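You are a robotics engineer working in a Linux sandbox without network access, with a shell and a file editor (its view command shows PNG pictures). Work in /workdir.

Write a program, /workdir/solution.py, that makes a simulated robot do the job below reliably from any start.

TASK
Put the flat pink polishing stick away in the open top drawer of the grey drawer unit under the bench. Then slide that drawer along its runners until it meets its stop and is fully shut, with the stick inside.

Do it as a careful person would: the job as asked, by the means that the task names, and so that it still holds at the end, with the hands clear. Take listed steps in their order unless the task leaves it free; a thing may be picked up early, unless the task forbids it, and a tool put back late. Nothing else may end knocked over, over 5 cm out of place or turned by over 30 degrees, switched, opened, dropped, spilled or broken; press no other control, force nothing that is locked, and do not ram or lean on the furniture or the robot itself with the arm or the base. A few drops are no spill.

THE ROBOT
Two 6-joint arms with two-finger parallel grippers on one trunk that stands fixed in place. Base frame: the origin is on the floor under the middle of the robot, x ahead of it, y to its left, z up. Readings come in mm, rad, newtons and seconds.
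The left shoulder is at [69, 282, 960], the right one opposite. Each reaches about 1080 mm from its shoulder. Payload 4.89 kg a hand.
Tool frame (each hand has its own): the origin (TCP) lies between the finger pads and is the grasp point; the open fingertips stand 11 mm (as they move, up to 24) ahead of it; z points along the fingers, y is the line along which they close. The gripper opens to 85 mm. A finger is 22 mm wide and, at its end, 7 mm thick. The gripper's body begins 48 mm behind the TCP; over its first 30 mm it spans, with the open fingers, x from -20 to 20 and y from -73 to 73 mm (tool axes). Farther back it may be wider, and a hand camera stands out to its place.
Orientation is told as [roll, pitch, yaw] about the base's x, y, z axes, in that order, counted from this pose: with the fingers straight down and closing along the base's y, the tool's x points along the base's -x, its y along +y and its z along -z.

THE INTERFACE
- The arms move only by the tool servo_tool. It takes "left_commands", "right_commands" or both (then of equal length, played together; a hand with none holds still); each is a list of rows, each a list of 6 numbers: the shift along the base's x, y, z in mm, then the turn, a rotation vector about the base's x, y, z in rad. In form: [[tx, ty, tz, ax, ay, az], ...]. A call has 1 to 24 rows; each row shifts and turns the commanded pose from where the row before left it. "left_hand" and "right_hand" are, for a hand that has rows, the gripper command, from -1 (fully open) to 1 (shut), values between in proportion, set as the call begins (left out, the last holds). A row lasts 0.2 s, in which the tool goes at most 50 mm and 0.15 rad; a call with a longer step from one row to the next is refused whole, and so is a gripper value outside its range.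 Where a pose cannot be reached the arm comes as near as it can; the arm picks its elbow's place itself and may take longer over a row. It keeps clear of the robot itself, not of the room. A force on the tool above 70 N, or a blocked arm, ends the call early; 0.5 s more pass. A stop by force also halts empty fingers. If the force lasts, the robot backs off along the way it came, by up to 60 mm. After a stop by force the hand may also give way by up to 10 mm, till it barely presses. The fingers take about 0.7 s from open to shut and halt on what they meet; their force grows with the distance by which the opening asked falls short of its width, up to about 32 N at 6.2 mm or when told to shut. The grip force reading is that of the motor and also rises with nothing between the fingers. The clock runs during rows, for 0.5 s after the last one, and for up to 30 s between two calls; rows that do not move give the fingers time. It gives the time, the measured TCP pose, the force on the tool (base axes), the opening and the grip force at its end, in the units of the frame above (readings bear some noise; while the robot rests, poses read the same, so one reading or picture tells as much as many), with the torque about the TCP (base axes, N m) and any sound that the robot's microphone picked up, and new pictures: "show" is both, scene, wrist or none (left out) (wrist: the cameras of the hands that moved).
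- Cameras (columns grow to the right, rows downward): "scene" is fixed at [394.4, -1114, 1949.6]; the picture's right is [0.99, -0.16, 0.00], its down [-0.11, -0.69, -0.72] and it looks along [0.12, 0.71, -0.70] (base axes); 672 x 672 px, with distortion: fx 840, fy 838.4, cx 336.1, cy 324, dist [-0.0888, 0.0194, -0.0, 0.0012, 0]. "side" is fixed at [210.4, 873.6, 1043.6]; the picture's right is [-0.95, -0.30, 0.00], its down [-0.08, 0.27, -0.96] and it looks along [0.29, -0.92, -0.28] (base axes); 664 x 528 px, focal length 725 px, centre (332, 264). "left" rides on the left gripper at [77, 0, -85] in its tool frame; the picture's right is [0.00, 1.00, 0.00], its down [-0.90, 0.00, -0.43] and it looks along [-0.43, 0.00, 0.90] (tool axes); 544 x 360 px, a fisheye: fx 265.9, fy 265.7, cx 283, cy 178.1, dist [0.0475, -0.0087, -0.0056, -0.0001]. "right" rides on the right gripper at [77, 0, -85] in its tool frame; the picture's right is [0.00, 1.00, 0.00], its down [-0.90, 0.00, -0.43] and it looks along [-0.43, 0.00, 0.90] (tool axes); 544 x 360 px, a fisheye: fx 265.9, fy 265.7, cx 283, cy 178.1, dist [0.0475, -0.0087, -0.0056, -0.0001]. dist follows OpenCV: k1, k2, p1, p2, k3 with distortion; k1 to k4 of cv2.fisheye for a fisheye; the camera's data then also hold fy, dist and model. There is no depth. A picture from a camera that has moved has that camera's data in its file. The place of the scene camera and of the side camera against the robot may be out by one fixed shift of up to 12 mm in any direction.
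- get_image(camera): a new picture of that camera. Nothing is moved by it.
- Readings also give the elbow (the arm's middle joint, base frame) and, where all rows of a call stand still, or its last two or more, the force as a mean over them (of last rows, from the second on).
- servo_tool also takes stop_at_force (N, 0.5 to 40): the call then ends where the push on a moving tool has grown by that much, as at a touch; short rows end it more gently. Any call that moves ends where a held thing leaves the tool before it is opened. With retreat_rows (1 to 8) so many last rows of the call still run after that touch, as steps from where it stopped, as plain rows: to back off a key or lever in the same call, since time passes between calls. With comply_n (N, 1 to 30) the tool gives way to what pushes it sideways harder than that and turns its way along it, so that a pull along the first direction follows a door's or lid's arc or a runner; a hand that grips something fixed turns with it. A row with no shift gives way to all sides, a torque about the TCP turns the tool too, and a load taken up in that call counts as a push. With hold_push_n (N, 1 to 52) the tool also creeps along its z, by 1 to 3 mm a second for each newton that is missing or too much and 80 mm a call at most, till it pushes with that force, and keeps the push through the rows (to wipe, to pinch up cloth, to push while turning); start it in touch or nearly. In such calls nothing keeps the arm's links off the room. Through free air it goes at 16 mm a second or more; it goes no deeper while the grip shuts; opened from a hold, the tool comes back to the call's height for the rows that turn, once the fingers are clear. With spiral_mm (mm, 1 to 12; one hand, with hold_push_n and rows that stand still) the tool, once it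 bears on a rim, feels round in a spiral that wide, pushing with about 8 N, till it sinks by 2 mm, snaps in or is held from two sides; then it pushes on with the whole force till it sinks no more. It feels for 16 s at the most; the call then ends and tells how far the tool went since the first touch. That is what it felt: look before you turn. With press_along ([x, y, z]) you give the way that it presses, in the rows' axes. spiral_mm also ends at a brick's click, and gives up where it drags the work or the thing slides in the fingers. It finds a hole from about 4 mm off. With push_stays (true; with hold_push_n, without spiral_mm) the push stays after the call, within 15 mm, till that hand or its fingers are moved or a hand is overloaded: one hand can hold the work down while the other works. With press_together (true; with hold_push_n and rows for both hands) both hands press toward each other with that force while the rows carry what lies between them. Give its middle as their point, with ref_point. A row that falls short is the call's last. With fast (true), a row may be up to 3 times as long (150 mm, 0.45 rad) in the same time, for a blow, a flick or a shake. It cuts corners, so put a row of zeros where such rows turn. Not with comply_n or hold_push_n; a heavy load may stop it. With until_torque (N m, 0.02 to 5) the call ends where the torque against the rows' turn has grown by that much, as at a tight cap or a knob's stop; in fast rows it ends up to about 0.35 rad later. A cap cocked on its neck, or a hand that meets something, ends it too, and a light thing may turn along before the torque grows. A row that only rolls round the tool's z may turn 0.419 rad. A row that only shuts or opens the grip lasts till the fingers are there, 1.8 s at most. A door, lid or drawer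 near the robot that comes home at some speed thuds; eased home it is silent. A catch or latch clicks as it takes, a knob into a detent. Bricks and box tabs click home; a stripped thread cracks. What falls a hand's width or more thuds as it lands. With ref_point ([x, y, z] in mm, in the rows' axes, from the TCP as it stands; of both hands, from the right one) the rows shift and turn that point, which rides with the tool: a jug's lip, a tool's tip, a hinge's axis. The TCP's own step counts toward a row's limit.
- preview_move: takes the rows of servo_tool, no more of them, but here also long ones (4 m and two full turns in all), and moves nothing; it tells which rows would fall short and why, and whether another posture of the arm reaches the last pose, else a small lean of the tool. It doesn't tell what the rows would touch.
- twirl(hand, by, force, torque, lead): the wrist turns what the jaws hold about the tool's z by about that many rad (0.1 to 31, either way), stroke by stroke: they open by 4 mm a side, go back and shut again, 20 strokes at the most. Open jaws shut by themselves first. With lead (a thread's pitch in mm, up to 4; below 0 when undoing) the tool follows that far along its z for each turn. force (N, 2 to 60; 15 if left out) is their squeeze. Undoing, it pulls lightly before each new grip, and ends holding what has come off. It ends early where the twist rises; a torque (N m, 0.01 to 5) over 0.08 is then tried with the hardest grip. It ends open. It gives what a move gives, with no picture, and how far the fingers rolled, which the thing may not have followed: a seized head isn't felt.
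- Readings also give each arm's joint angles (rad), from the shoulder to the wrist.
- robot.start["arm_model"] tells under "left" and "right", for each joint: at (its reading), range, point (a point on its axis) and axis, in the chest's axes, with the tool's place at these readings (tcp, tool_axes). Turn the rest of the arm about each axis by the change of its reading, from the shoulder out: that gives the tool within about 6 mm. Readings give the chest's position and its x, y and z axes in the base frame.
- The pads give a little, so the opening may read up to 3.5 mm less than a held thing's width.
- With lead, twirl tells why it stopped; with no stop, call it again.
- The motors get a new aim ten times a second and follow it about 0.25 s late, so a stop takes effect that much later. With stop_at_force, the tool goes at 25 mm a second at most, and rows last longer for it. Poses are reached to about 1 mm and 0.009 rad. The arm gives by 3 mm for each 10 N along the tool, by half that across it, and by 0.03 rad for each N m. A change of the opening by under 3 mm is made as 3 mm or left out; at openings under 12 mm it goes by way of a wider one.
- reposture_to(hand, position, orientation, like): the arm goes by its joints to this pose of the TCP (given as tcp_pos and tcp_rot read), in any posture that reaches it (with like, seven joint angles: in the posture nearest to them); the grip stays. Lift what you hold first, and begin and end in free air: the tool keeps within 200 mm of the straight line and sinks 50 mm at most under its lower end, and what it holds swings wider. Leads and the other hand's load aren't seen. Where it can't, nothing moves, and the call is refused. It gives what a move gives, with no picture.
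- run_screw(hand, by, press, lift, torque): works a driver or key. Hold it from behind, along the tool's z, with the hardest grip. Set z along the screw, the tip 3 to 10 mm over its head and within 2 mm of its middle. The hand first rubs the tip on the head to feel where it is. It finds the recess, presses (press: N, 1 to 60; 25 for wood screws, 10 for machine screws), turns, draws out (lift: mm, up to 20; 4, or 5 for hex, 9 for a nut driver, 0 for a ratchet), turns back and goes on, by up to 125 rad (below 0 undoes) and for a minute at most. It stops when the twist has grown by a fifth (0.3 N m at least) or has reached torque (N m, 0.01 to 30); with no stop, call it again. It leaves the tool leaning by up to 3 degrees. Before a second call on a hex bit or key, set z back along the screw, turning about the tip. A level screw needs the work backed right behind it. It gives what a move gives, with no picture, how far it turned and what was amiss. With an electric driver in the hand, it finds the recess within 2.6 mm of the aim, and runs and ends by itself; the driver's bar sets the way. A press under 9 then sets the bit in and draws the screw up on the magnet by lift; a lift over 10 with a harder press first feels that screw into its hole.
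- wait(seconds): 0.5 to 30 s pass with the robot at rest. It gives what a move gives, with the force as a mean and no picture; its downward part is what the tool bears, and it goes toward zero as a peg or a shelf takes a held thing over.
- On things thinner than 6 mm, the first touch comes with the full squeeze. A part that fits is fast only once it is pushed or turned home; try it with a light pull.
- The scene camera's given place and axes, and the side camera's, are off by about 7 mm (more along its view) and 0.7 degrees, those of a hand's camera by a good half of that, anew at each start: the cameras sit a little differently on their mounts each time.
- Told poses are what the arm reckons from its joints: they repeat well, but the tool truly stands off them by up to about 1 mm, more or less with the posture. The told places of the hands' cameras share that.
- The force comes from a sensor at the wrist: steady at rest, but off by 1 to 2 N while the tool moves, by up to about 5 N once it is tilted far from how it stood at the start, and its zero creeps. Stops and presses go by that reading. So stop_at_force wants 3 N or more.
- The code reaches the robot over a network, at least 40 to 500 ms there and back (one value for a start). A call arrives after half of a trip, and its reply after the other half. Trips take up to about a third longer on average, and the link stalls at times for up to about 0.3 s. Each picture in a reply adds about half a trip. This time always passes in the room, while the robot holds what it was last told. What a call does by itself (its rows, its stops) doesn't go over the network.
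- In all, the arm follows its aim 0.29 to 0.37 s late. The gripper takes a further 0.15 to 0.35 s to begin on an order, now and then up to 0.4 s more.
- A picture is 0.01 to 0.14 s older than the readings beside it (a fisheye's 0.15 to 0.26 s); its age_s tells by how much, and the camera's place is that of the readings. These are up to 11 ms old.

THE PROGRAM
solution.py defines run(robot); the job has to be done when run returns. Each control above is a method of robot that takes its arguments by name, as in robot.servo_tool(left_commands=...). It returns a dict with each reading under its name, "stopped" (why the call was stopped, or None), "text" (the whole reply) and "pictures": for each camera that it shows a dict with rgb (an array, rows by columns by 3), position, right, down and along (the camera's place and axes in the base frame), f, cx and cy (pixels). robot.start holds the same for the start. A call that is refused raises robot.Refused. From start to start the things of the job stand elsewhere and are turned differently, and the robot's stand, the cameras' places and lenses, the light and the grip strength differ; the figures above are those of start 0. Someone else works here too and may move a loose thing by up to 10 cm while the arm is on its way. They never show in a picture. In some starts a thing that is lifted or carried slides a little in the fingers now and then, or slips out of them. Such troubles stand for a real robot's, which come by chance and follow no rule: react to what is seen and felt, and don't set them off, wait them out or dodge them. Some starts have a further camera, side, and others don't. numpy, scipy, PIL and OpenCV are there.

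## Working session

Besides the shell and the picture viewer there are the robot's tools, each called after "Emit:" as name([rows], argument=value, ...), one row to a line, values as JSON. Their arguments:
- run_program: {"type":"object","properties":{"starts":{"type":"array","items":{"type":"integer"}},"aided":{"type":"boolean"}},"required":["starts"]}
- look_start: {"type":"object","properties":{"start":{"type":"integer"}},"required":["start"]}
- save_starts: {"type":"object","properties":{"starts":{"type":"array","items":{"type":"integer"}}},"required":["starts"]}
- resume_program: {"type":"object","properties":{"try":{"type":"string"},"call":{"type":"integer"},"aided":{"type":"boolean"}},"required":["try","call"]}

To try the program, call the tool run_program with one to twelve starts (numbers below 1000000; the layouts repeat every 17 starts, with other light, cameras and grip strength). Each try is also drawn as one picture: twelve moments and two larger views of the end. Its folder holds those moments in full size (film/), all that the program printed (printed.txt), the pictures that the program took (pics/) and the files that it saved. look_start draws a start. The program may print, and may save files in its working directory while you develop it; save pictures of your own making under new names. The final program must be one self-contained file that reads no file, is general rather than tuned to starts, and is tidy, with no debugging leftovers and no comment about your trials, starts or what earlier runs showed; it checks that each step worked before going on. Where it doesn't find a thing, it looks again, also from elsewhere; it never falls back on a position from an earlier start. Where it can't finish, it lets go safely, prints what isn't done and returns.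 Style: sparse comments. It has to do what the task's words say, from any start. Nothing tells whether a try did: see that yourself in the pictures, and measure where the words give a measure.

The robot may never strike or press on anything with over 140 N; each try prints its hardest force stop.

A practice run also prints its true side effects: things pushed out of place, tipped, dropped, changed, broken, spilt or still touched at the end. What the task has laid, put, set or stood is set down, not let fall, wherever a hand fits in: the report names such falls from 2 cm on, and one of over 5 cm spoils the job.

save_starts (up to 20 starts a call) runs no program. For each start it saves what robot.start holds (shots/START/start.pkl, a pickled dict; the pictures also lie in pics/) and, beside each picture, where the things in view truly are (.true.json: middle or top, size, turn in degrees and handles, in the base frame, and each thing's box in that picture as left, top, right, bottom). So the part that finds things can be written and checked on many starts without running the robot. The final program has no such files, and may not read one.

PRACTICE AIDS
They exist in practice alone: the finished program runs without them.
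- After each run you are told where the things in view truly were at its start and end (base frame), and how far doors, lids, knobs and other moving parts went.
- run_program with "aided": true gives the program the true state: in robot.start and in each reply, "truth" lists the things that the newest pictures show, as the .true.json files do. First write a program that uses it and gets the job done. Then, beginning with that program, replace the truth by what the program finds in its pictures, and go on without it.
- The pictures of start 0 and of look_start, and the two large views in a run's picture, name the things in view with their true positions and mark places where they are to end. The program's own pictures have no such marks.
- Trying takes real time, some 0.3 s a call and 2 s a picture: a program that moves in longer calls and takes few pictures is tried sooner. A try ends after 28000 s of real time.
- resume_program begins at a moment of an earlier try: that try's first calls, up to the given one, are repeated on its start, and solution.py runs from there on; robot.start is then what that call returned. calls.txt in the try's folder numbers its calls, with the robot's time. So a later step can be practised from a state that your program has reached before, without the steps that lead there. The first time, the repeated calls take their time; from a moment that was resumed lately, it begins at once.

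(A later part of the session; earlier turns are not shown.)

View /workdir/pics/t.png

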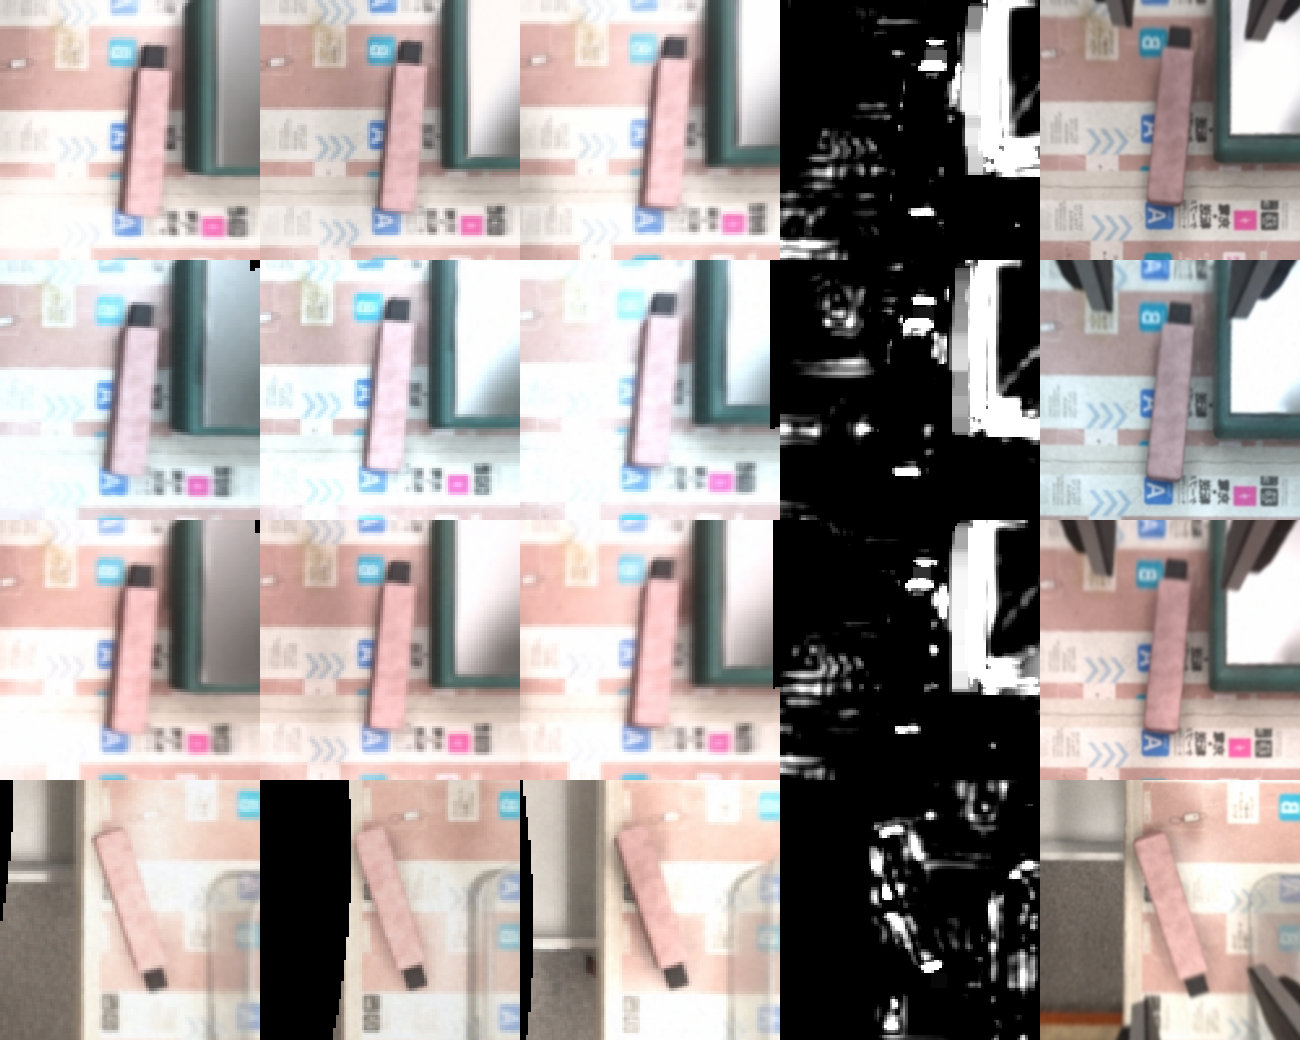

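```bash
cd /workdir && wc -l solution.py && cat solution.py
```

```text
671 solution.py
"""Put the polishing stick into the open top drawer and push the drawer shut. Lengths are in mm."""
import itertools

import cv2
import numpy as np
from scipy.spatial.transform import Rotation

HANDS = ("left", "right")
UP = np.array([0.0, 0.0, 1.0])
CELL = 2.0
SATURATION = 5.56

STICK_LENGTH, STICK_WIDTH, STICK_HEIGHT, TIP_LENGTH = 126.0, 26.0, 12.0, 18.0
FRONT_WIDTH, FRONT_THICKNESS, TRAY_WIDTH = 420.0, 18.0, 356.0
BENCH_HEIGHT = 750.0
# Heights of the drawer's parts, from the bench top.
FRONT_TOP, TRAY_RIM, TRAY_FLOOR = -173.0, -202.0, -260.0
BENCH_OVERHANG = 47.0

SHOULDERS = {"left": np.array([60.0, 420.0, 960.0]), "right": np.array([60.0, -420.0, 960.0])}
WRIST_BEHIND_TCP, WRIST_REACH = 242.0, 900.0
TIP_AHEAD_OF_TCP, FINGER_WIDTH = 21.0, 22.0
CAMERA_MOUNT = np.array([77.0, 0.0, -85.0])
FULL_OPENING, GRASP_OPENING = 85.0, 40.0


class Unfinished(Exception):
    """The job cannot go on."""


class Retry(Exception):
    """This attempt at the stick failed; another may work."""


class Frame:
    """A place and a heading on a level plane."""

    def __init__(self, origin, yaw=0.0):
        self.origin = np.array(origin, float)
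        self.yaw = float(yaw)
        self.axes = Rotation.from_euler("z", self.yaw).as_matrix()

    def at(self, x, y=0.0, z=0.0):
        return self.origin + np.stack(np.broadcast_arrays(x, y, z), -1) @ self.axes.T

    def local(self, points):
        return (np.asarray(points) - self.origin) @ self.axes

    def grid(self, xs, ys, z=0.0):
        return self.at(xs[None, :], ys[:, None], z)


class View:
    """A hand camera's picture, in log intensities, that can be read at points in space."""

    def __init__(self, picture, opening):
        self.camera = picture
        self.opening = opening
        self.position = np.array(picture["position"], float)
        self.axes = np.array([picture["right"], picture["down"], picture["along"]], float)
        rgb = cv2.GaussianBlur(picture["rgb"].astype(np.float32), (0, 0), 0.7)
        self.image = np.log(rgb + 12.0)

    def read(self, points):
        """Colours at a grid of points, and which of them the camera sees past its fingers."""
        camera, k = self.camera, self.camera["dist"]
        x, y, z = np.moveaxis((points - self.position) @ self.axes.T, -1, 0).astype(np.float32)
        radius = np.hypot(x, y) + 1e-6
        angle = np.arctan2(radius, z)
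        scale = angle * np.polyval([k[3], k[2], k[1], k[0], 1.0], angle ** 2) / radius
        u = (camera["cx"] + camera["f"] * x * scale).astype(np.float32)
        v = (camera["cy"] + camera["fy"] * y * scale).astype(np.float32)
        rows, columns = self.image.shape[:2]
        inside = (u > 1) & (u < columns - 2) & (v > 1) & (v < rows - 2) & (angle < 1.02)
        across, ahead = 0.90 * y + 0.43 * z, 0.90 * z - 0.43 * y
        reach = 77.0 / np.maximum(across, 1e-3)
        fingers = (ahead * reach < 128.0 - 0.16 * self.opening) & (np.abs(x) * reach > 0.44 * self.opening - 4.0)
        colours = cv2.remap(self.image, u, v, cv2.INTER_LINEAR, borderMode=cv2.BORDER_REPLICATE)
        return colours, inside & ~fingers


def ramp(value, low, high):
    return np.clip((value - low) / (high - low), 0.0, 1.0).astype(np.float32)


def cells(low, high, step=CELL):
    return np.arange(low, high + step / 2, step)


def slope(image, axis, step=CELL):
    return np.gradient(image, step, axis=axis).astype(np.float32)


def shifted(image, columns, rows):
    return cv2.warpAffine(image, np.float32([[1, 0, -columns], [0, 1, -rows]]), image.shape[1::-1])


def box_mean(image, x0, x1, y0, y1, step=CELL):
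    """For each cell, the mean over the rectangle with these offsets from it."""
    left, right, top, bottom = (int(round(v / step)) for v in (x0, x1, y0, y1))
    size = (right - left + 1, bottom - top + 1)
    return shifted(cv2.blur(image, size, anchor=(0, 0), borderType=cv2.BORDER_CONSTANT), left, top)


def find_drawer(views):
    """The middle of the drawer's face at bench height, x pointing into the unit; None if unclear."""
    xs, ys = cells(-260, 420), cells(-520, 520)
    half, tray = FRONT_WIDTH / 2, TRAY_WIDTH / 2
    centre = np.mean([view.position for view in views], 0)[:2]

    def rise(frame, z, axis):
        total, count = 0.0, 1e-3
        for view in views:
            colours, seen = view.read(frame.grid(xs, ys, z))
            total = total + seen * np.clip(slope(colours.mean(-1), axis), -0.05, 0.05)
            count = count + seen
        return (total / count).astype(np.float32)

    best, best_score = None, 0.06
    for yaw in np.radians(np.arange(-20, 21)):
        frame = Frame([*centre, BENCH_HEIGHT], yaw)
        front, ends, walls = rise(frame, FRONT_TOP, 1), rise(frame, FRONT_TOP, 0), rise(frame, TRAY_RIM, 0)
        edges = np.array([box_mean(front, -2, 2, -half, half),
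                          box_mean(walls, 30, 170, -tray - 2, 2 - tray),
                          -box_mean(walls, 30, 170, tray - 2, tray + 2)])
        ears = sum(-np.sign(y) * box_mean(ends, 2, FRONT_THICKNESS - 2, y - 2, y + 2)
                   - box_mean(front, FRONT_THICKNESS - 2, FRONT_THICKNESS + 2, *sorted((0.9 * y, y)))
                   for y in (-half, half))
        scores = (edges.sum(0) + ears / 3) * (edges.min(0) > 0.004)
        row, column = np.unravel_index(np.argmax(scores), scores.shape)
        if scores[row, column] > best_score:
            best, best_score = Frame(frame.at(xs[column], ys[row]), yaw), scores[row, column]
    return best


def find_bench_edge(views, drawer):
    """How far behind the drawer's face the bright bench top begins; None if unclear."""
    xs, ys = cells(0, 480), cells(-320, 260)
    bright = np.full((len(ys), len(xs)), np.nan, np.float32)
    for view in views:
        colours, seen = view.read(drawer.grid(xs, ys))
        light = np.exp(colours.mean(-1))
        bright = np.fmin(bright, np.where(seen, ramp(light / np.percentile(light[seen], 95), 0.5, 0.75), np.nan))
    share = np.nan_to_num(bright).mean(0, keepdims=True)
    rise = (box_mean(share, 0, 24, 0, 0) - box_mean(share, -24, 0, 0, 0))[0]
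    return float(xs[np.argmax(rise)]) if rise.max() > 0.42 else None


def stick_scores(colours, seen, level, cast, step):
    """How well a stick that points its black tip along the rows fits at each cell, from 0 to 1."""
    end, side = STICK_LENGTH / 2, STICK_WIDTH / 2
    neck = end - TIP_LENGTH

    def mean(image, *offsets):
        return box_mean(image, *offsets, step)

    def span(length):
        return int(length / step) | 1

    dark = ramp(level - colours.mean(-1), 0.6, 1.0) * seen
    overexposed = ramp(colours[..., 0], SATURATION - 0.03, SATURATION + 0.02)
    pink = ramp((colours[..., 0] - colours[..., 1] - cast) * (1 + 1.5 * overexposed), 0.05, 0.15) * (1 - dark) * seen
    lengthwise = slope(colours, 1, step)
    across = np.linalg.norm(cv2.blur(slope(colours, 0, step), (span(18), 1)), axis=-1)
    along = np.linalg.norm(cv2.blur(lengthwise, (1, span(10))), axis=-1)
    edge = cv2.dilate(ramp(across, 0.008, 0.025) * seen, np.ones((span(6), 1)))

    tip = mean(dark, neck + 4, end - 4, -5, 5)
    around_tip = mean(dark, neck + 4, end, 14, 18) + mean(dark, neck + 4, end, -18, -14) + mean(dark, end + 6, end + 10, -8, 8)
    smooth = 1 - mean(ramp(np.linalg.norm(lengthwise, axis=-1), 0.015, 0.04), 8 - end, neck - 8, -6, 6)
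    flat = 1 - mean(ramp(across, 0.01, 0.025), 8 - end, neck - 8, -4, 4)
    body = mean(pink, 4 - end, neck - 5, -8, 8) * smooth * flat
    sides = mean(edge, 4 - end, neck - 4, side - 1, side + 1) * mean(edge, 4 - end, neck - 4, -side - 1, 1 - side)
    butt = mean(cv2.dilate(ramp(along, 0.006, 0.02), np.ones((1, span(10)))), -end, -end, -8, 8)
    return tip * (1 - around_tip / 6) * body ** 2 * sides * (0.7 + 0.3 * butt)


def stick_candidates(view, centre, radius, headings=range(0, 360, 4)):
    """(score, frame) of the best fits of a stick lying on the level plane through centre."""
    span = cells(-radius - 80, radius + 80)
    middle = (len(span) - 1) / 2
    colours, seen = view.read(Frame(centre).grid(span, span, STICK_HEIGHT))
    if seen.sum() < 500:
        return []
    light = colours[seen].mean(-1)
    level = np.percentile(light, 80)
    cast = np.percentile((colours[..., 0] - colours[..., 1])[seen][light > level - 0.3], 15)
    near = np.hypot(span[None, :], span[:, None]) <= radius
    fits = []
    for degrees in headings:
        turn = cv2.getRotationMatrix2D((middle, middle), float(degrees), 1.0)
        turned = [cv2.warpAffine(image, turn, seen.shape) for image in (colours, seen.astype(np.float32))]
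        scores = stick_scores(*turned, level, cast, CELL) * near
        peaks = (scores > 0.12) & (scores == cv2.dilate(scores, np.ones((15, 15))))
        frame = Frame(centre, np.radians(degrees))
        fits += [(float(scores[r, c]), Frame(frame.at(span[c], span[r]), frame.yaw)) for r, c in np.argwhere(peaks)]
    distinct = []
    for score, frame in sorted(fits, key=lambda fit: -fit[0]):
        if all(np.linalg.norm(frame.origin - other.origin) > 25 for _, other in distinct):
            distinct.append((score, frame))
    return distinct


def trim_stick(view, stick):
    """The stick's frame, centred finely between its long edges."""
    step = 0.5
    xs, ys = cells(6 - STICK_LENGTH / 2, STICK_LENGTH / 2 - TIP_LENGTH - 6), cells(-24, 24, step)
    gap = int(STICK_WIDTH / step)
    fits = []
    for turn in np.radians(np.arange(-6, 6.1, 0.5)):
        frame = Frame(stick.origin, stick.yaw + turn)
        colours, seen = view.read(frame.grid(xs, ys, STICK_HEIGHT))
        contrast = np.linalg.norm(cv2.blur(slope(colours, 0, step), (5, 3)), axis=-1)
        edges = cv2.GaussianBlur((np.tanh(contrast / 0.08) * seen).mean(1, keepdims=True), (1, 0), 0, sigmaY=2)[:, 0]
        pairs = edges[:-gap] * edges[gap:]
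        fits.append((pairs.max(), Frame(frame.at(0, ys[np.argmax(pairs)] + STICK_WIDTH / 2), frame.yaw)))
    return max(fits, key=lambda fit: fit[0])[1]


def sideways_mount_error(views):
    """How far to the picture's right the middle between the fingers appears."""
    step = 0.5
    ys, zs = cells(-80, 80, step), cells(-30, 14, 1.0)
    greys = []
    for view in views:
        right, down, along = view.axes
        tool_x, tool_z = -0.90 * down - 0.43 * along, 0.90 * along - 0.43 * down
        tcp = view.position - CAMERA_MOUNT @ [tool_x, right, tool_z]
        greys.append(view.read(tcp + ys[None, :, None] * right + zs[:, None, None] * tool_z)[0].mean(-1))
    brightest = np.max(greys, 0)
    fingers = ramp(np.percentile(brightest, 80) - brightest, 0.6, 1.0)

    def asymmetry(shift):
        centred = np.roll(fingers, -shift, 1)[:, 30:-30]
        return np.abs(centred - centred[:, ::-1]).mean()

    return step * min(range(-24, 25), key=asymmetry)


class Clutter:
    """What stands on the bench near a point: views from several places agree only on the flat print."""

    RADIUS = 190.0

    def __init__(self, views, centre, bench):
        self.frame = Frame(centre)
        span = cells(-self.RADIUS, self.RADIUS)
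        points = self.frame.grid(span, span)
        on_bench = bench.local(points)[..., 0] > 12
        pictures, seens = zip(*(view.read(points) for view in views))
        masks = [cv2.erode(seen.astype(np.float32), np.ones((7, 7))) * on_bench for seen in seens]
        shared = np.all(masks, 0)
        gains = np.array([np.percentile(picture[shared, 1], 25) if shared.any() else 0.0 for picture in pictures])
        layers = []
        for picture, mask, gain in zip(pictures, masks, gains):
            grey = np.minimum(picture, SATURATION + gain - gains.max()).mean(-1).astype(np.float32)
            detail = (cv2.GaussianBlur(grey, (0, 0), 0.6) - cv2.GaussianBlur(grey, (0, 0), 2.5)) * mask
            layer = np.dstack([detail, mask, ramp(np.percentile(grey, 80) - grey, 0.5, 0.8)])
            if layers:
                shift, _ = cv2.phaseCorrelate(np.tanh(layers[0][..., 0] / 0.05), np.tanh(detail / 0.05))
                layer = shifted(layer, *np.clip(shift, -4, 4))
            layers.append(layer)
        details, masks, darks = np.moveaxis(layers, -1, 0)
        masks = masks > 0.99
        total, count = 0.0, 1e-3
        for a, b in itertools.permutations(range(len(views)), 2):
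            low, high = ((details[b] + bound(details[b], np.ones((3, 3)))) / 2 for bound in (cv2.erode, cv2.dilate))
            excess = np.abs(details[a] - np.clip(details[a], low, high)) - 0.15 * np.abs(details[a])
            total = total + (masks[a] & masks[b]) * np.maximum(excess, 0)
            count = count + (masks[a] & masks[b])
        self.mismatch = cv2.blur((total / count).astype(np.float32), (3, 3))
        contrast = cv2.dilate(np.abs(details).min(0), np.ones((5, 5)))
        solid = cv2.morphologyEx(np.where(masks, darks, 1).min(0) * masks.any(0), cv2.MORPH_OPEN, np.ones((6, 6)))
        self.taken = np.maximum(ramp(self.mismatch - 0.12 * contrast, 0.005, 0.02), solid)

    def mean(self, image, frame, x0, x1, y0, y1):
        points = self.frame.local(frame.grid(cells(x0, x1), cells(y0, y1)))
        index = ((points + self.RADIUS) / CELL).astype(np.float32)
        return float(cv2.remap(image, index[..., 0], index[..., 1], cv2.INTER_LINEAR).mean())

    def share(self, frame, *rectangle):
        """How much of a rectangle in this frame is taken by things."""
        return self.mean(self.taken, frame, *rectangle)

    def standing(self, stick):
        """From 0 for a mere pattern in the print to 1 for a stick that stands out from the bench."""
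        return float(ramp(self.mean(self.mismatch, stick, -68, 32, -18, 18), 0.002, 0.008))


def wrapped(angle):
    return (angle + np.pi) % (2 * np.pi) - np.pi


def finger_direction(yaw, lean):
    return np.array([np.sin(lean) * np.cos(yaw), np.sin(lean) * np.sin(yaw), -np.cos(lean)])


def pose(tip, yaw=0.0, lean=0.0, back=0.0):
    """TCP position and angles with the fingertips at tip, or drawn back from it along the fingers."""
    return np.r_[tip - (TIP_AHEAD_OF_TCP + back) * finger_direction(yaw, lean), 0.0, -lean, yaw]


def raised(start, height):
    return start + np.r_[height * UP, 0.0, 0.0, 0.0]


def rows_along(path):
    path = np.asarray(path)
    turns = Rotation.from_euler("xyz", path[:, 3:])
    return np.hstack([np.diff(path[:, :3], axis=0), (turns[1:] * turns[:-1].inv()).as_rotvec()]).tolist()


class Arms:
    """The robot's two arms, moved by poses."""

    def __init__(self, robot):
        self.robot = robot
        self.state = robot.start
        self.mount_error = {}

    def pose(self, hand):
        return np.r_[self.state[f"{hand}_tcp_pos"], self.state[f"{hand}_tcp_rot"]]

    def tip(self, hand):
        now = self.pose(hand)
        return now[:3] + TIP_AHEAD_OF_TCP * finger_direction(now[5], -now[4])

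    def opening(self, hand):
        return self.state[f"{hand}_width"]

    def reaches(self, hand, *poses):
        reply = self.robot.preview_move(**{f"{hand}_commands": rows_along([self.pose(hand), *poses])})
< truncated lines 335-345 >
...      commands = {f"{hand}_commands": rows[hand][first:first + 24] for hand in goals}
            self.state = self.robot.servo_tool(**commands, **guard)
            DEBUG(self, goals, touch)
            if self.state["stopped"]:
                return self.state["stopped"]
        return None

    def grip(self, hand, opening):
        command = {f"{hand}_commands": [[0.0] * 6], f"{hand}_hand": 1.0 - 2.0 * opening / FULL_OPENING}
        self.state = self.robot.servo_tool(**command)
        DEBUG(self, [hand], "grip")

    def look(self, *hands):
        """A view from each of these hands, taken once they have come to rest."""
        self.state = self.robot.servo_tool(**{f"{hand}_commands": [[0.0] * 6] * 2 for hand in hands}, show="wrist")
        views = [View(self.state["pictures"][hand], self.opening(hand)) for hand in hands]
        for hand, view in zip(hands, views):
            view.position -= self.mount_error.get(hand, 0.0) * view.axes[0]
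        return views


def DEBUG(arms, hands, note):
    s = arms.state
    for h in hands:
        LOG(f"  t{s['t']:.1f} {h} tip {arms.tip(h).round(1)} rot {np.degrees(arms.pose(h)[3:]).round()} F {s[h + '_wrist_force']} w {s[h + '_width']} {note} {str(s['stopped'])[:90]}")


def LOG(*words):
    print(*words, file=open("log.txt", "a"))


class Grasp:
    """One way to take the stick: the hand, its heading and lean, and the place along the stick."""

    def __init__(self, hand, turn, lean, offset):
        self.hand, self.turn, self.lean, self.offset = hand, turn, lean, offset

    def frame(self, stick):
        return Frame(stick.at(self.offset), wrapped(stick.yaw + self.turn))

    def pose(self, stick, back=0.0):
        frame = self.frame(stick)
        return pose(frame.at(0, 0, FINGER_WIDTH / 2 * np.sin(self.lean)), frame.yaw, self.lean, back)

    def hover(self, stick):
        return pose(stick.at(self.offset / 3), self.frame(stick).yaw, self.lean, 95.0)

    def camera_behind(self):
        return 121.0 * np.sin(self.lean) + 80.0 * np.cos(self.lean)

    def cost(self, stick, clutter):
        frame = self.frame(stick)
        wrist = self.pose(stick, WRIST_BEHIND_TCP)[:3]
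        stretch = np.linalg.norm(wrist - SHOULDERS[self.hand])
        if abs(frame.yaw) > np.radians(125) or stretch > WRIST_REACH:
            return np.inf
        behind = self.camera_behind()
        fingers = max(clutter.share(frame, -22, 16, *side) for side in ((23, 39), (-39, -23)))
        knuckles = max(clutter.share(frame, -50, 10, *side) for side in ((39, 61), (-61, -39)))
        camera = clutter.share(frame, -behind - 22, -behind + 22, -22, 22)
        return (8 * fingers + 1.5 * knuckles + 5 * camera * self.lean + (self.offset / 40) ** 2 + 1.5 * self.lean
                + 0.2 * abs(frame.yaw) + ramp(stretch, 820, WRIST_REACH) + stretch / 500)


class Job:
    def __init__(self, robot):
        self.arms = Arms(robot)
        self.drawer = self.bench = None
        self.carrying = None
        self.trail = []
        self.failed_grasps = []

    def go(self, goals, step=35.0, touch=None):
        stopped = self.arms.move(goals, step, touch)
        if stopped:
            raise Retry(f"a move was {stopped}")
        if any(np.linalg.norm(self.arms.pose(hand)[:3] - goals[hand][:3]) > 12 for hand in goals):
            raise Retry("a move fell short")

    def mark(self, hand):
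        """Note the hand's pose as a point on the way back."""
        self.trail.append((hand, self.arms.pose(hand)))

    def enter(self, hand, goal, step=20.0, touch=None):
        self.mark(hand)
        self.go({hand: goal}, step, touch)

    def back_out(self, keep=0):
        while len(self.trail) > keep:
            hand, goal = self.trail.pop()
            self.arms.move({hand: goal}, 15)

    def withdraw(self):
        """Set down what is held, leave by the way the hand came, and rise above the bench."""
        if self.carrying:
            if self.holding(self.carrying):
                over_bench = self.bench.local(self.arms.tip(self.carrying))[0] > 0
                self.set_down(self.carrying, BENCH_HEIGHT + (0.0 if over_bench else TRAY_FLOOR))
            self.carrying = None
        self.back_out()
        for hand in HANDS:
            missing = BENCH_HEIGHT + 150 - self.arms.tip(hand)[2]
            if missing > 10:
                self.arms.move({hand: raised(self.arms.pose(hand), missing)}, 5, touch=10)

    def holding(self, hand):
        return abs(self.arms.opening(hand) - STICK_WIDTH) < 5

    def park(self, *hands):
        self.go({hand: np.array([520.0, SHOULDERS[hand][1] * 1.12, 1020.0, 0.0, 0.0, 0.0]) for hand in hands})

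    def locate_drawer(self):
        for x, y, z in ((590, 90, 1000), (650, 90, 1060), (520, 90, 1060), (590, 250, 1060), (590, -100, 1060)):
            self.arms.move({"left": pose(np.array([x, y + 150.0, z])), "right": pose(np.array([x, y - 150.0, z]))})
            views = self.arms.look(*HANDS)
            self.drawer = find_drawer(views)
            edge = self.drawer and find_bench_edge(views, self.drawer)
            if edge:
                self.bench = Frame(self.drawer.at(edge), self.drawer.yaw)
                LOG("drawer", self.drawer.origin, self.drawer.yaw, edge)
                return
        raise Unfinished("the open drawer was not found")

    def survey(self, shift, height):
        """The stick on the bench and the clutter around it, from three views with each hand; or None."""
        views = {hand: [] for hand in HANDS}
        lanes = {"left": 90.0 + shift, "right": -190.0 + shift}
        for x, y in ((55, -60), (115, 0), (55, 60)):
            self.go({hand: pose(self.bench.at(x, lanes[hand] + y, height), self.bench.yaw, 0.2) for hand in HANDS})
            for hand, view in zip(HANDS, self.arms.look(*HANDS)):
                views[hand].append(view)
        best, best_score = None, 0.3
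        for hand in HANDS:
            if hand not in self.arms.mount_error:
                self.arms.mount_error[hand] = sideways_mount_error(views[hand])
                for view in views[hand]:
                    view.position -= self.arms.mount_error[hand] * view.axes[0]
            for view in views[hand]:
                for score, stick in stick_candidates(view, self.bench.at(120, lanes[hand]), 240)[:3]:
                    clutter = Clutter(views[hand], stick.origin, self.bench)
                    standing = clutter.standing(stick)
                    LOG("cand", hand, round(score, 2), round(standing, 2), stick.origin.round(), round(np.degrees(stick.yaw)))
                    score *= standing
                    if score > best_score:
                        best, best_score = (stick, clutter), score
        return best

    def locate_stick(self):
        for hand in HANDS:
            if self.arms.opening(hand) < FULL_OPENING - 5:
                self.arms.grip(hand, FULL_OPENING)
        for shift, height in ((0, 190), (-150, 190), (150, 190), (0, 270)):
            found = self.survey(shift, height)
            if found:
                return found
        raise Unfinished("the stick was not found")

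    def choose_grasp(self, stick, clutter):
        grasps = [Grasp(*choice) for choice in itertools.product(
            HANDS, (0.0, np.pi), np.radians([12, 18, 24, 30, 36]), cells(-45, 30, 7.5))]

        def cost(grasp):
            place = grasp.pose(stick)[:3]
            return grasp.cost(stick, clutter) + sum(np.linalg.norm(place - failed) < 15 for failed in self.failed_grasps)

        for grasp in sorted(grasps, key=cost)[:60]:
            if cost(grasp) < np.inf and self.arms.reaches(grasp.hand, grasp.hover(stick), grasp.pose(stick, -4)):
                LOG("grasp", grasp.hand, np.degrees([grasp.frame(stick).yaw, grasp.lean]).round(), grasp.offset, round(cost(grasp), 2))
                return grasp
        raise Unfinished("the stick lies out of reach")

    def line_up(self, grasp, stick):
        """Hover over the stick until a close look agrees with where it is thought to be."""
        hand, surveyed = grasp.hand, stick
        self.go({hand: grasp.hover(stick) + np.r_[70 * UP - 50 * self.bench.axes[:, 0], 0, 0, 0]})
        self.arms.grip(hand, GRASP_OPENING)
        for _ in range(4):
            self.enter(hand, grasp.hover(stick), 5, touch=6)
            view, = self.arms.look(hand)
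            fits = stick_candidates(view, surveyed.origin, 25, np.degrees(stick.yaw) + np.arange(-12, 13, 3))
            LOG("hover", [round(f[0], 2) for f in fits])
            if not fits or fits[0][0] < 0.25:
                raise Retry("the stick is no longer where it was seen")
            last, stick = stick, trim_stick(view, fits[0][1])
            LOG("hover", stick.origin.round(1), round(np.degrees(stick.yaw), 1))
            if abs(last.local(stick.origin)[1]) < 2.5 and abs(wrapped(stick.yaw - last.yaw)) < 0.05:
                break
        return stick

    def pick(self, grasp, stick):
        hand = grasp.hand
        self.failed_grasps.append(grasp.pose(stick)[:3])
        self.enter(hand, grasp.pose(stick, 45), 5, touch=5)
        self.enter(hand, grasp.pose(stick, 14), 3, touch=4)
        self.arms.move({hand: grasp.pose(stick, -4)}, 1.5, touch=4)
        if self.arms.pose(hand)[2] > grasp.pose(stick)[2] + 6:
            raise Retry("a finger came down on something")
        self.arms.move({hand: raised(self.arms.pose(hand), 2.5)})
        self.arms.grip(hand, 0.0)
        if not self.holding(hand):
            self.arms.grip(hand, GRASP_OPENING)
            raise Retry("the fingers missed the stick")
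        self.carrying = hand
        self.failed_grasps.pop()
        self.trail.clear()

    def carry(self, goal, step=20.0, touch=None):
        self.go({self.carrying: goal}, step, touch)
        if not self.holding(self.carrying):
            raise Retry("the stick slipped out")

    def place(self, grasp):
        hand, drawer, bench = grasp.hand, self.drawer, self.bench

        def level(frame, x, z):
            return pose(frame.at(x, 0, z), frame.yaw, grasp.lean)

        lifted = raised(self.arms.pose(hand), 85)
        self.carry(lifted, 12)
        depth = bench.local(lifted[:3])[0]
        if depth > 110:
            self.carry(lifted - np.r_[(depth - 100) * bench.axes[:, 0], 0, 0, 0])
        # The way leads over the bench and the drawer only, never over the floor.
        self.carry(level(bench, 60, 88))
        self.carry(level(bench, -130, 88))
        spot = 70 + grasp.camera_behind()
        self.mark(hand)
        self.carry(level(bench, -130, FRONT_TOP + 70))
        for goal in (level(drawer, 150, FRONT_TOP + 25), level(drawer, spot, TRAY_RIM)):
            self.mark(hand)
            self.carry(goal, 5, touch=6)
        self.mark(hand)
        self.set_down(hand, BENCH_HEIGHT + TRAY_FLOOR)
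        self.carrying = None

    def set_down(self, hand, surface):
        """Lower the stick until it rests on the surface at this height, and let go."""
        for height, step, force in ((18, 4, 4), (-8, 1.5, 4), (-8, 1.5, 12), (-8, 1.5, 20)):
            self.arms.move({hand: raised(self.arms.pose(hand), surface + height - self.arms.tip(hand)[2])}, step, force)
            if self.arms.tip(hand)[2] < surface + 10:
                break
        self.arms.grip(hand, GRASP_OPENING + 8)
        self.arms.move({hand: raised(self.arms.pose(hand), 30)}, 8)

    def stick_in_drawer(self, hand):
        """The stick's frame if the hand's camera sees it lying flat in the drawer."""
        view, = self.arms.look(hand)
        fits = stick_candidates(view, self.drawer.at(190, 0, TRAY_FLOOR), 190)
        LOG("in drawer", [(round(s, 2), f.origin.round(), round(np.degrees(f.yaw))) for s, f in fits])
        return fits[0][1] if fits and fits[0][0] > 0.2 else None

    def search_drawer(self, hand):
        self.park(*(other for other in HANDS if other != hand))
        self.arms.grip(hand, FULL_OPENING)
        self.go({hand: pose(self.bench.at(-130, 0, 150), self.bench.yaw, 0.2)})
        for x, y, z, lean in ((-130, 0, -40, 0.2), (-150, 50, -100, 0.1), (-110, -50, -100, 0.35)):
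            self.enter(hand, pose(self.bench.at(x, y, z), self.bench.yaw, lean))
            stick = self.stick_in_drawer(hand)
            if stick:
                break
        self.withdraw()
        return stick

    def put_stick_away(self):
        for _ in range(8):
            hand = None
            try:
                stick, clutter = self.locate_stick()
                self.park(*HANDS)
                grasp = self.choose_grasp(stick, clutter)
                self.pick(grasp, self.line_up(grasp, stick))
                hand = grasp.hand
                self.place(grasp)
                self.back_out(keep=2)
                if self.stick_in_drawer(hand):
                    return
            except Retry as reason:
                print(f"Looking again: {reason}.")
            finally:
                self.withdraw()
            if hand and self.search_drawer(hand):
                return
        raise Unfinished("no attempt at the stick worked")

    def shut_drawer(self):
        hand, drawer = "right", self.drawer
        travel = drawer.local(self.bench.origin)[0] + BENCH_OVERHANG

        def pushing(x, z=TRAY_RIM):
            # The hand leans back more and more, so that the wrist stays clear of the bench.
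            lean = np.radians(10 + 30 * ramp(x, 0, travel - 120))
            return pose(drawer.at(x - FINGER_WIDTH / 2, 0, z), drawer.yaw, lean)

        def progress():
            return drawer.local(self.arms.tip(hand))[0] + FINGER_WIDTH / 2

        self.park("left")
        self.arms.grip(hand, 0.0)
        self.go({hand: pushing(-35, 150)})
        self.enter(hand, pushing(-35, FRONT_TOP + 30), 30)
        self.enter(hand, pushing(-35), 5, touch=6)
        self.mark(hand)
        self.arms.move({hand: pushing(0)}, 2, touch=4)
        for x in (travel / 2 - 60, travel - 120, travel - 40):
            if self.arms.move({hand: pushing(x)}, 4, touch=30):
                break
            self.mark(hand)
        last = -np.inf
        for force in (12, 22, 32, 40):
            stopped = self.arms.move({hand: pushing(travel + 60)}, 1.2, touch=force)
            LOG("push", force, round(progress() - travel, 1))
            if stopped and progress() - last < 1.5 and progress() > travel - 15:
                return
            last = progress()
        raise Unfinished("the drawer did not come to its stop")


def run(robot):
    job = Job(robot)
    left_to_do = "putting the stick away and shutting the drawer"
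    try:
        job.locate_drawer()
        job.put_stick_away()
        left_to_do = "shutting the drawer"
        job.shut_drawer()
        print("The stick is in the drawer and the drawer is shut.")
    except (Unfinished, Retry, robot.Refused) as reason:
        print(f"Not done: {left_to_do} ({reason}).")
    job.withdraw()
```

```bash
cd /workdir && ls && cat logs.py rd.py t3.py t4.py
```

```text
data.py
ev_al.py
ev_cal.py
ev_d.py
ev_h.py
ev_stick.py
explore1.py
explore2.py
kin.py
lib.py
logs.py
mont.py
pics
rd.py
runs
shots
solution.py
start0
summ.py
t1.py
t2.py
t3.py
t4.py
terms.py
v1.py
v2.py
vis.py
vis_old.py
import sys,glob,re
for d in sorted(glob.glob(f'/workdir/runs/{sys.argv[1]}_start*'),key=lambda s:int(s.split('start')[1])):
    L=open(d+'/log.txt').read().splitlines()
    c=[l.split() for l in L if l.startswith('cand')]
    c=sorted([(float(x[2]),float(x[3])) for x in c],reverse=True)
    print(d.split('/')[-1],'| cands',c[:5])
    print('    ',' | '.join(re.sub(r'\s+',' ',l) for l in L if not l.startswith(('  t','cand'))).replace('array',''))
    st=[re.search(r'tip \[(.*?)\].* w (\S+)',l).groups() for l in L if l.startswith('  t') and 'stopped' in l]
    print('     stops z/w',[(a.split()[2],w) for a,w in st if w!='0.0'], open(d+'/printed.txt').read().strip().splitlines()[:-1])
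import glob,re,sys
from lib import load
import solution as S
from solution import *
TRUE={0:(911,-82,-149),1:(784,-141,-84),2:(744,-141,156),3:(892,-37,123),4:(952,-18,-140),5:(788,275,72),6:(687,157,112),7:(770,-230,-132),8:(908,6,-93),9:(895,51,58),10:(866,-25,-137),11:(865,-98,-15),12:(785,-41,172),13:(852,61,105),14:(808,-213,20),15:(836,-32,81),16:(891,-168,-85)}
H={0:(412,90),1:(462,40),2:(412,140),3:(412,90),4:(462,90),5:(462,140),6:(362,90),7:(412,90),8:(462,140),9:(412,90),10:(462,40),11:(412,90),12:(362,140),13:(462,140),14:(412,90),15:(462,90),16:(462,90)}
def runs(pat='00[678]'): return sorted(glob.glob(f'/workdir/runs/{pat}_start*'),key=lambda s:int(s.split('start')[1]))
def num(d): return int(d.split('start')[1])
def pics(d,h): return sorted(glob.glob(f'{d}/pics/*_{h}.png'))
def survey(d):
    V={h:[View(load(f),85) for f in pics(d,h)[2:5]] for h in HANDS}
    for h in HANDS:
        e=sideways_mount_error(V[h])
        for v in V[h]: v.position-=e*v.axes[0]
    hx,hy=H[num(d)%17]
    return V,Frame([hx+283,hy,750])
from rd import *; from mont import mont
import pickle
def one(d):
    V,B=survey(d); n=num(d); t=TRUE[n%17]; out=[]; best=None
    for h,s,o,y in pickle.load(open(d+'/cands.pkl','rb')):
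        if s<.25: continue
        f=Frame(o,y); ok=np.hypot(*(o[:2]-t[:2]))<20
        r=Clutter(V[h],o,B); a=r.standing(f); out.append((ok,round(s*a,2)))
        if best is None or s*a>best[0]: best=(s*a,f,r,h)
    _,f,r,h=best
    G=[Grasp(*c) for c in itertools.product(HANDS,(0.,np.pi),np.radians([12,18,24,30,36]),cells(-45,30,7.5))]
    g=min(G,key=lambda g:g.cost(f,r))
    sp=cells(-190,190); col,seen=V[h][2].read(r.frame.grid(sp,sp))
    rgb=(np.clip(np.exp(col)-12,0,255)*seen[...,None]).astype(np.uint8)
    m=(np.dstack([r.taken]*3)*255).astype(np.uint8); F=g.frame(f); b=g.camera_behind()
    for im in (rgb,m):
      for x0,x1,y0,y1 in ((-11,11,20,32),(-11,11,-32,-20),(-b-15,-b+15,-15,15)):
        P=(r.frame.local(F.at(np.array([x0,x1,x1,x0]),np.array([y0,y0,y1,y1])))[:,:2]+190)/2
        cv2.polylines(im,[P.round().astype(np.int32)],True,(255,0,0))
    return n,f"T {max(s for ok,s in out if ok)} F {max([s for ok,s in out if not ok],default=0)} {g.hand} yaw {np.degrees(F.yaw):.0f} lean {np.degrees(g.lean):.0f} off {g.offset} cost {g.cost(f,r):.2f}",np.hstack([rgb,m])
if __name__=='__main__':
    from multiprocessing import Pool
    cv2.setNumThreads(1)
    R=Pool(2).map(one,runs())
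    for n,o,_ in R: print(n,o)
    mont([r[2] for r in R],cols=4,label=[r[0] for r in R])
from rd import *; from mont import mont
ims=[]
for d,h in (('runs/009_start50','right'),('runs/009_start101','right'),('runs/009_start33','right'),('runs/009_start107','left')):
    V,B=survey(d); t=TRUE[num(d)%17]; st=Frame([t[0],t[1],750],np.radians(t[2]))
    r=Clutter(V[h],st.origin,B); sp=cells(-190,190); row=[]
    for v in V[h]:
        col,seen=v.read(r.frame.grid(sp,sp)); row.append((np.clip(np.exp(col)-12,0,255)*seen[...,None]).astype(np.uint8))
    row.append(np.dstack([r.taken*255]*3).astype(np.uint8))
    row=[cv2.resize(i[45:-46,45:-46],None,fx=2.6,fy=2.6,interpolation=cv2.INTER_NEAREST) for i in row]
    hv=View(load(pics(d,h)[5]),42)
    col,seen=hv.read(r.frame.grid(cells(-100,99.3,1/1.3),cells(-100,99.3,1/1.3),0)); row.append((np.clip(np.exp(col)-12,0,255)).astype(np.uint8))
    ims+=row
mont(ims,cols=5)
```

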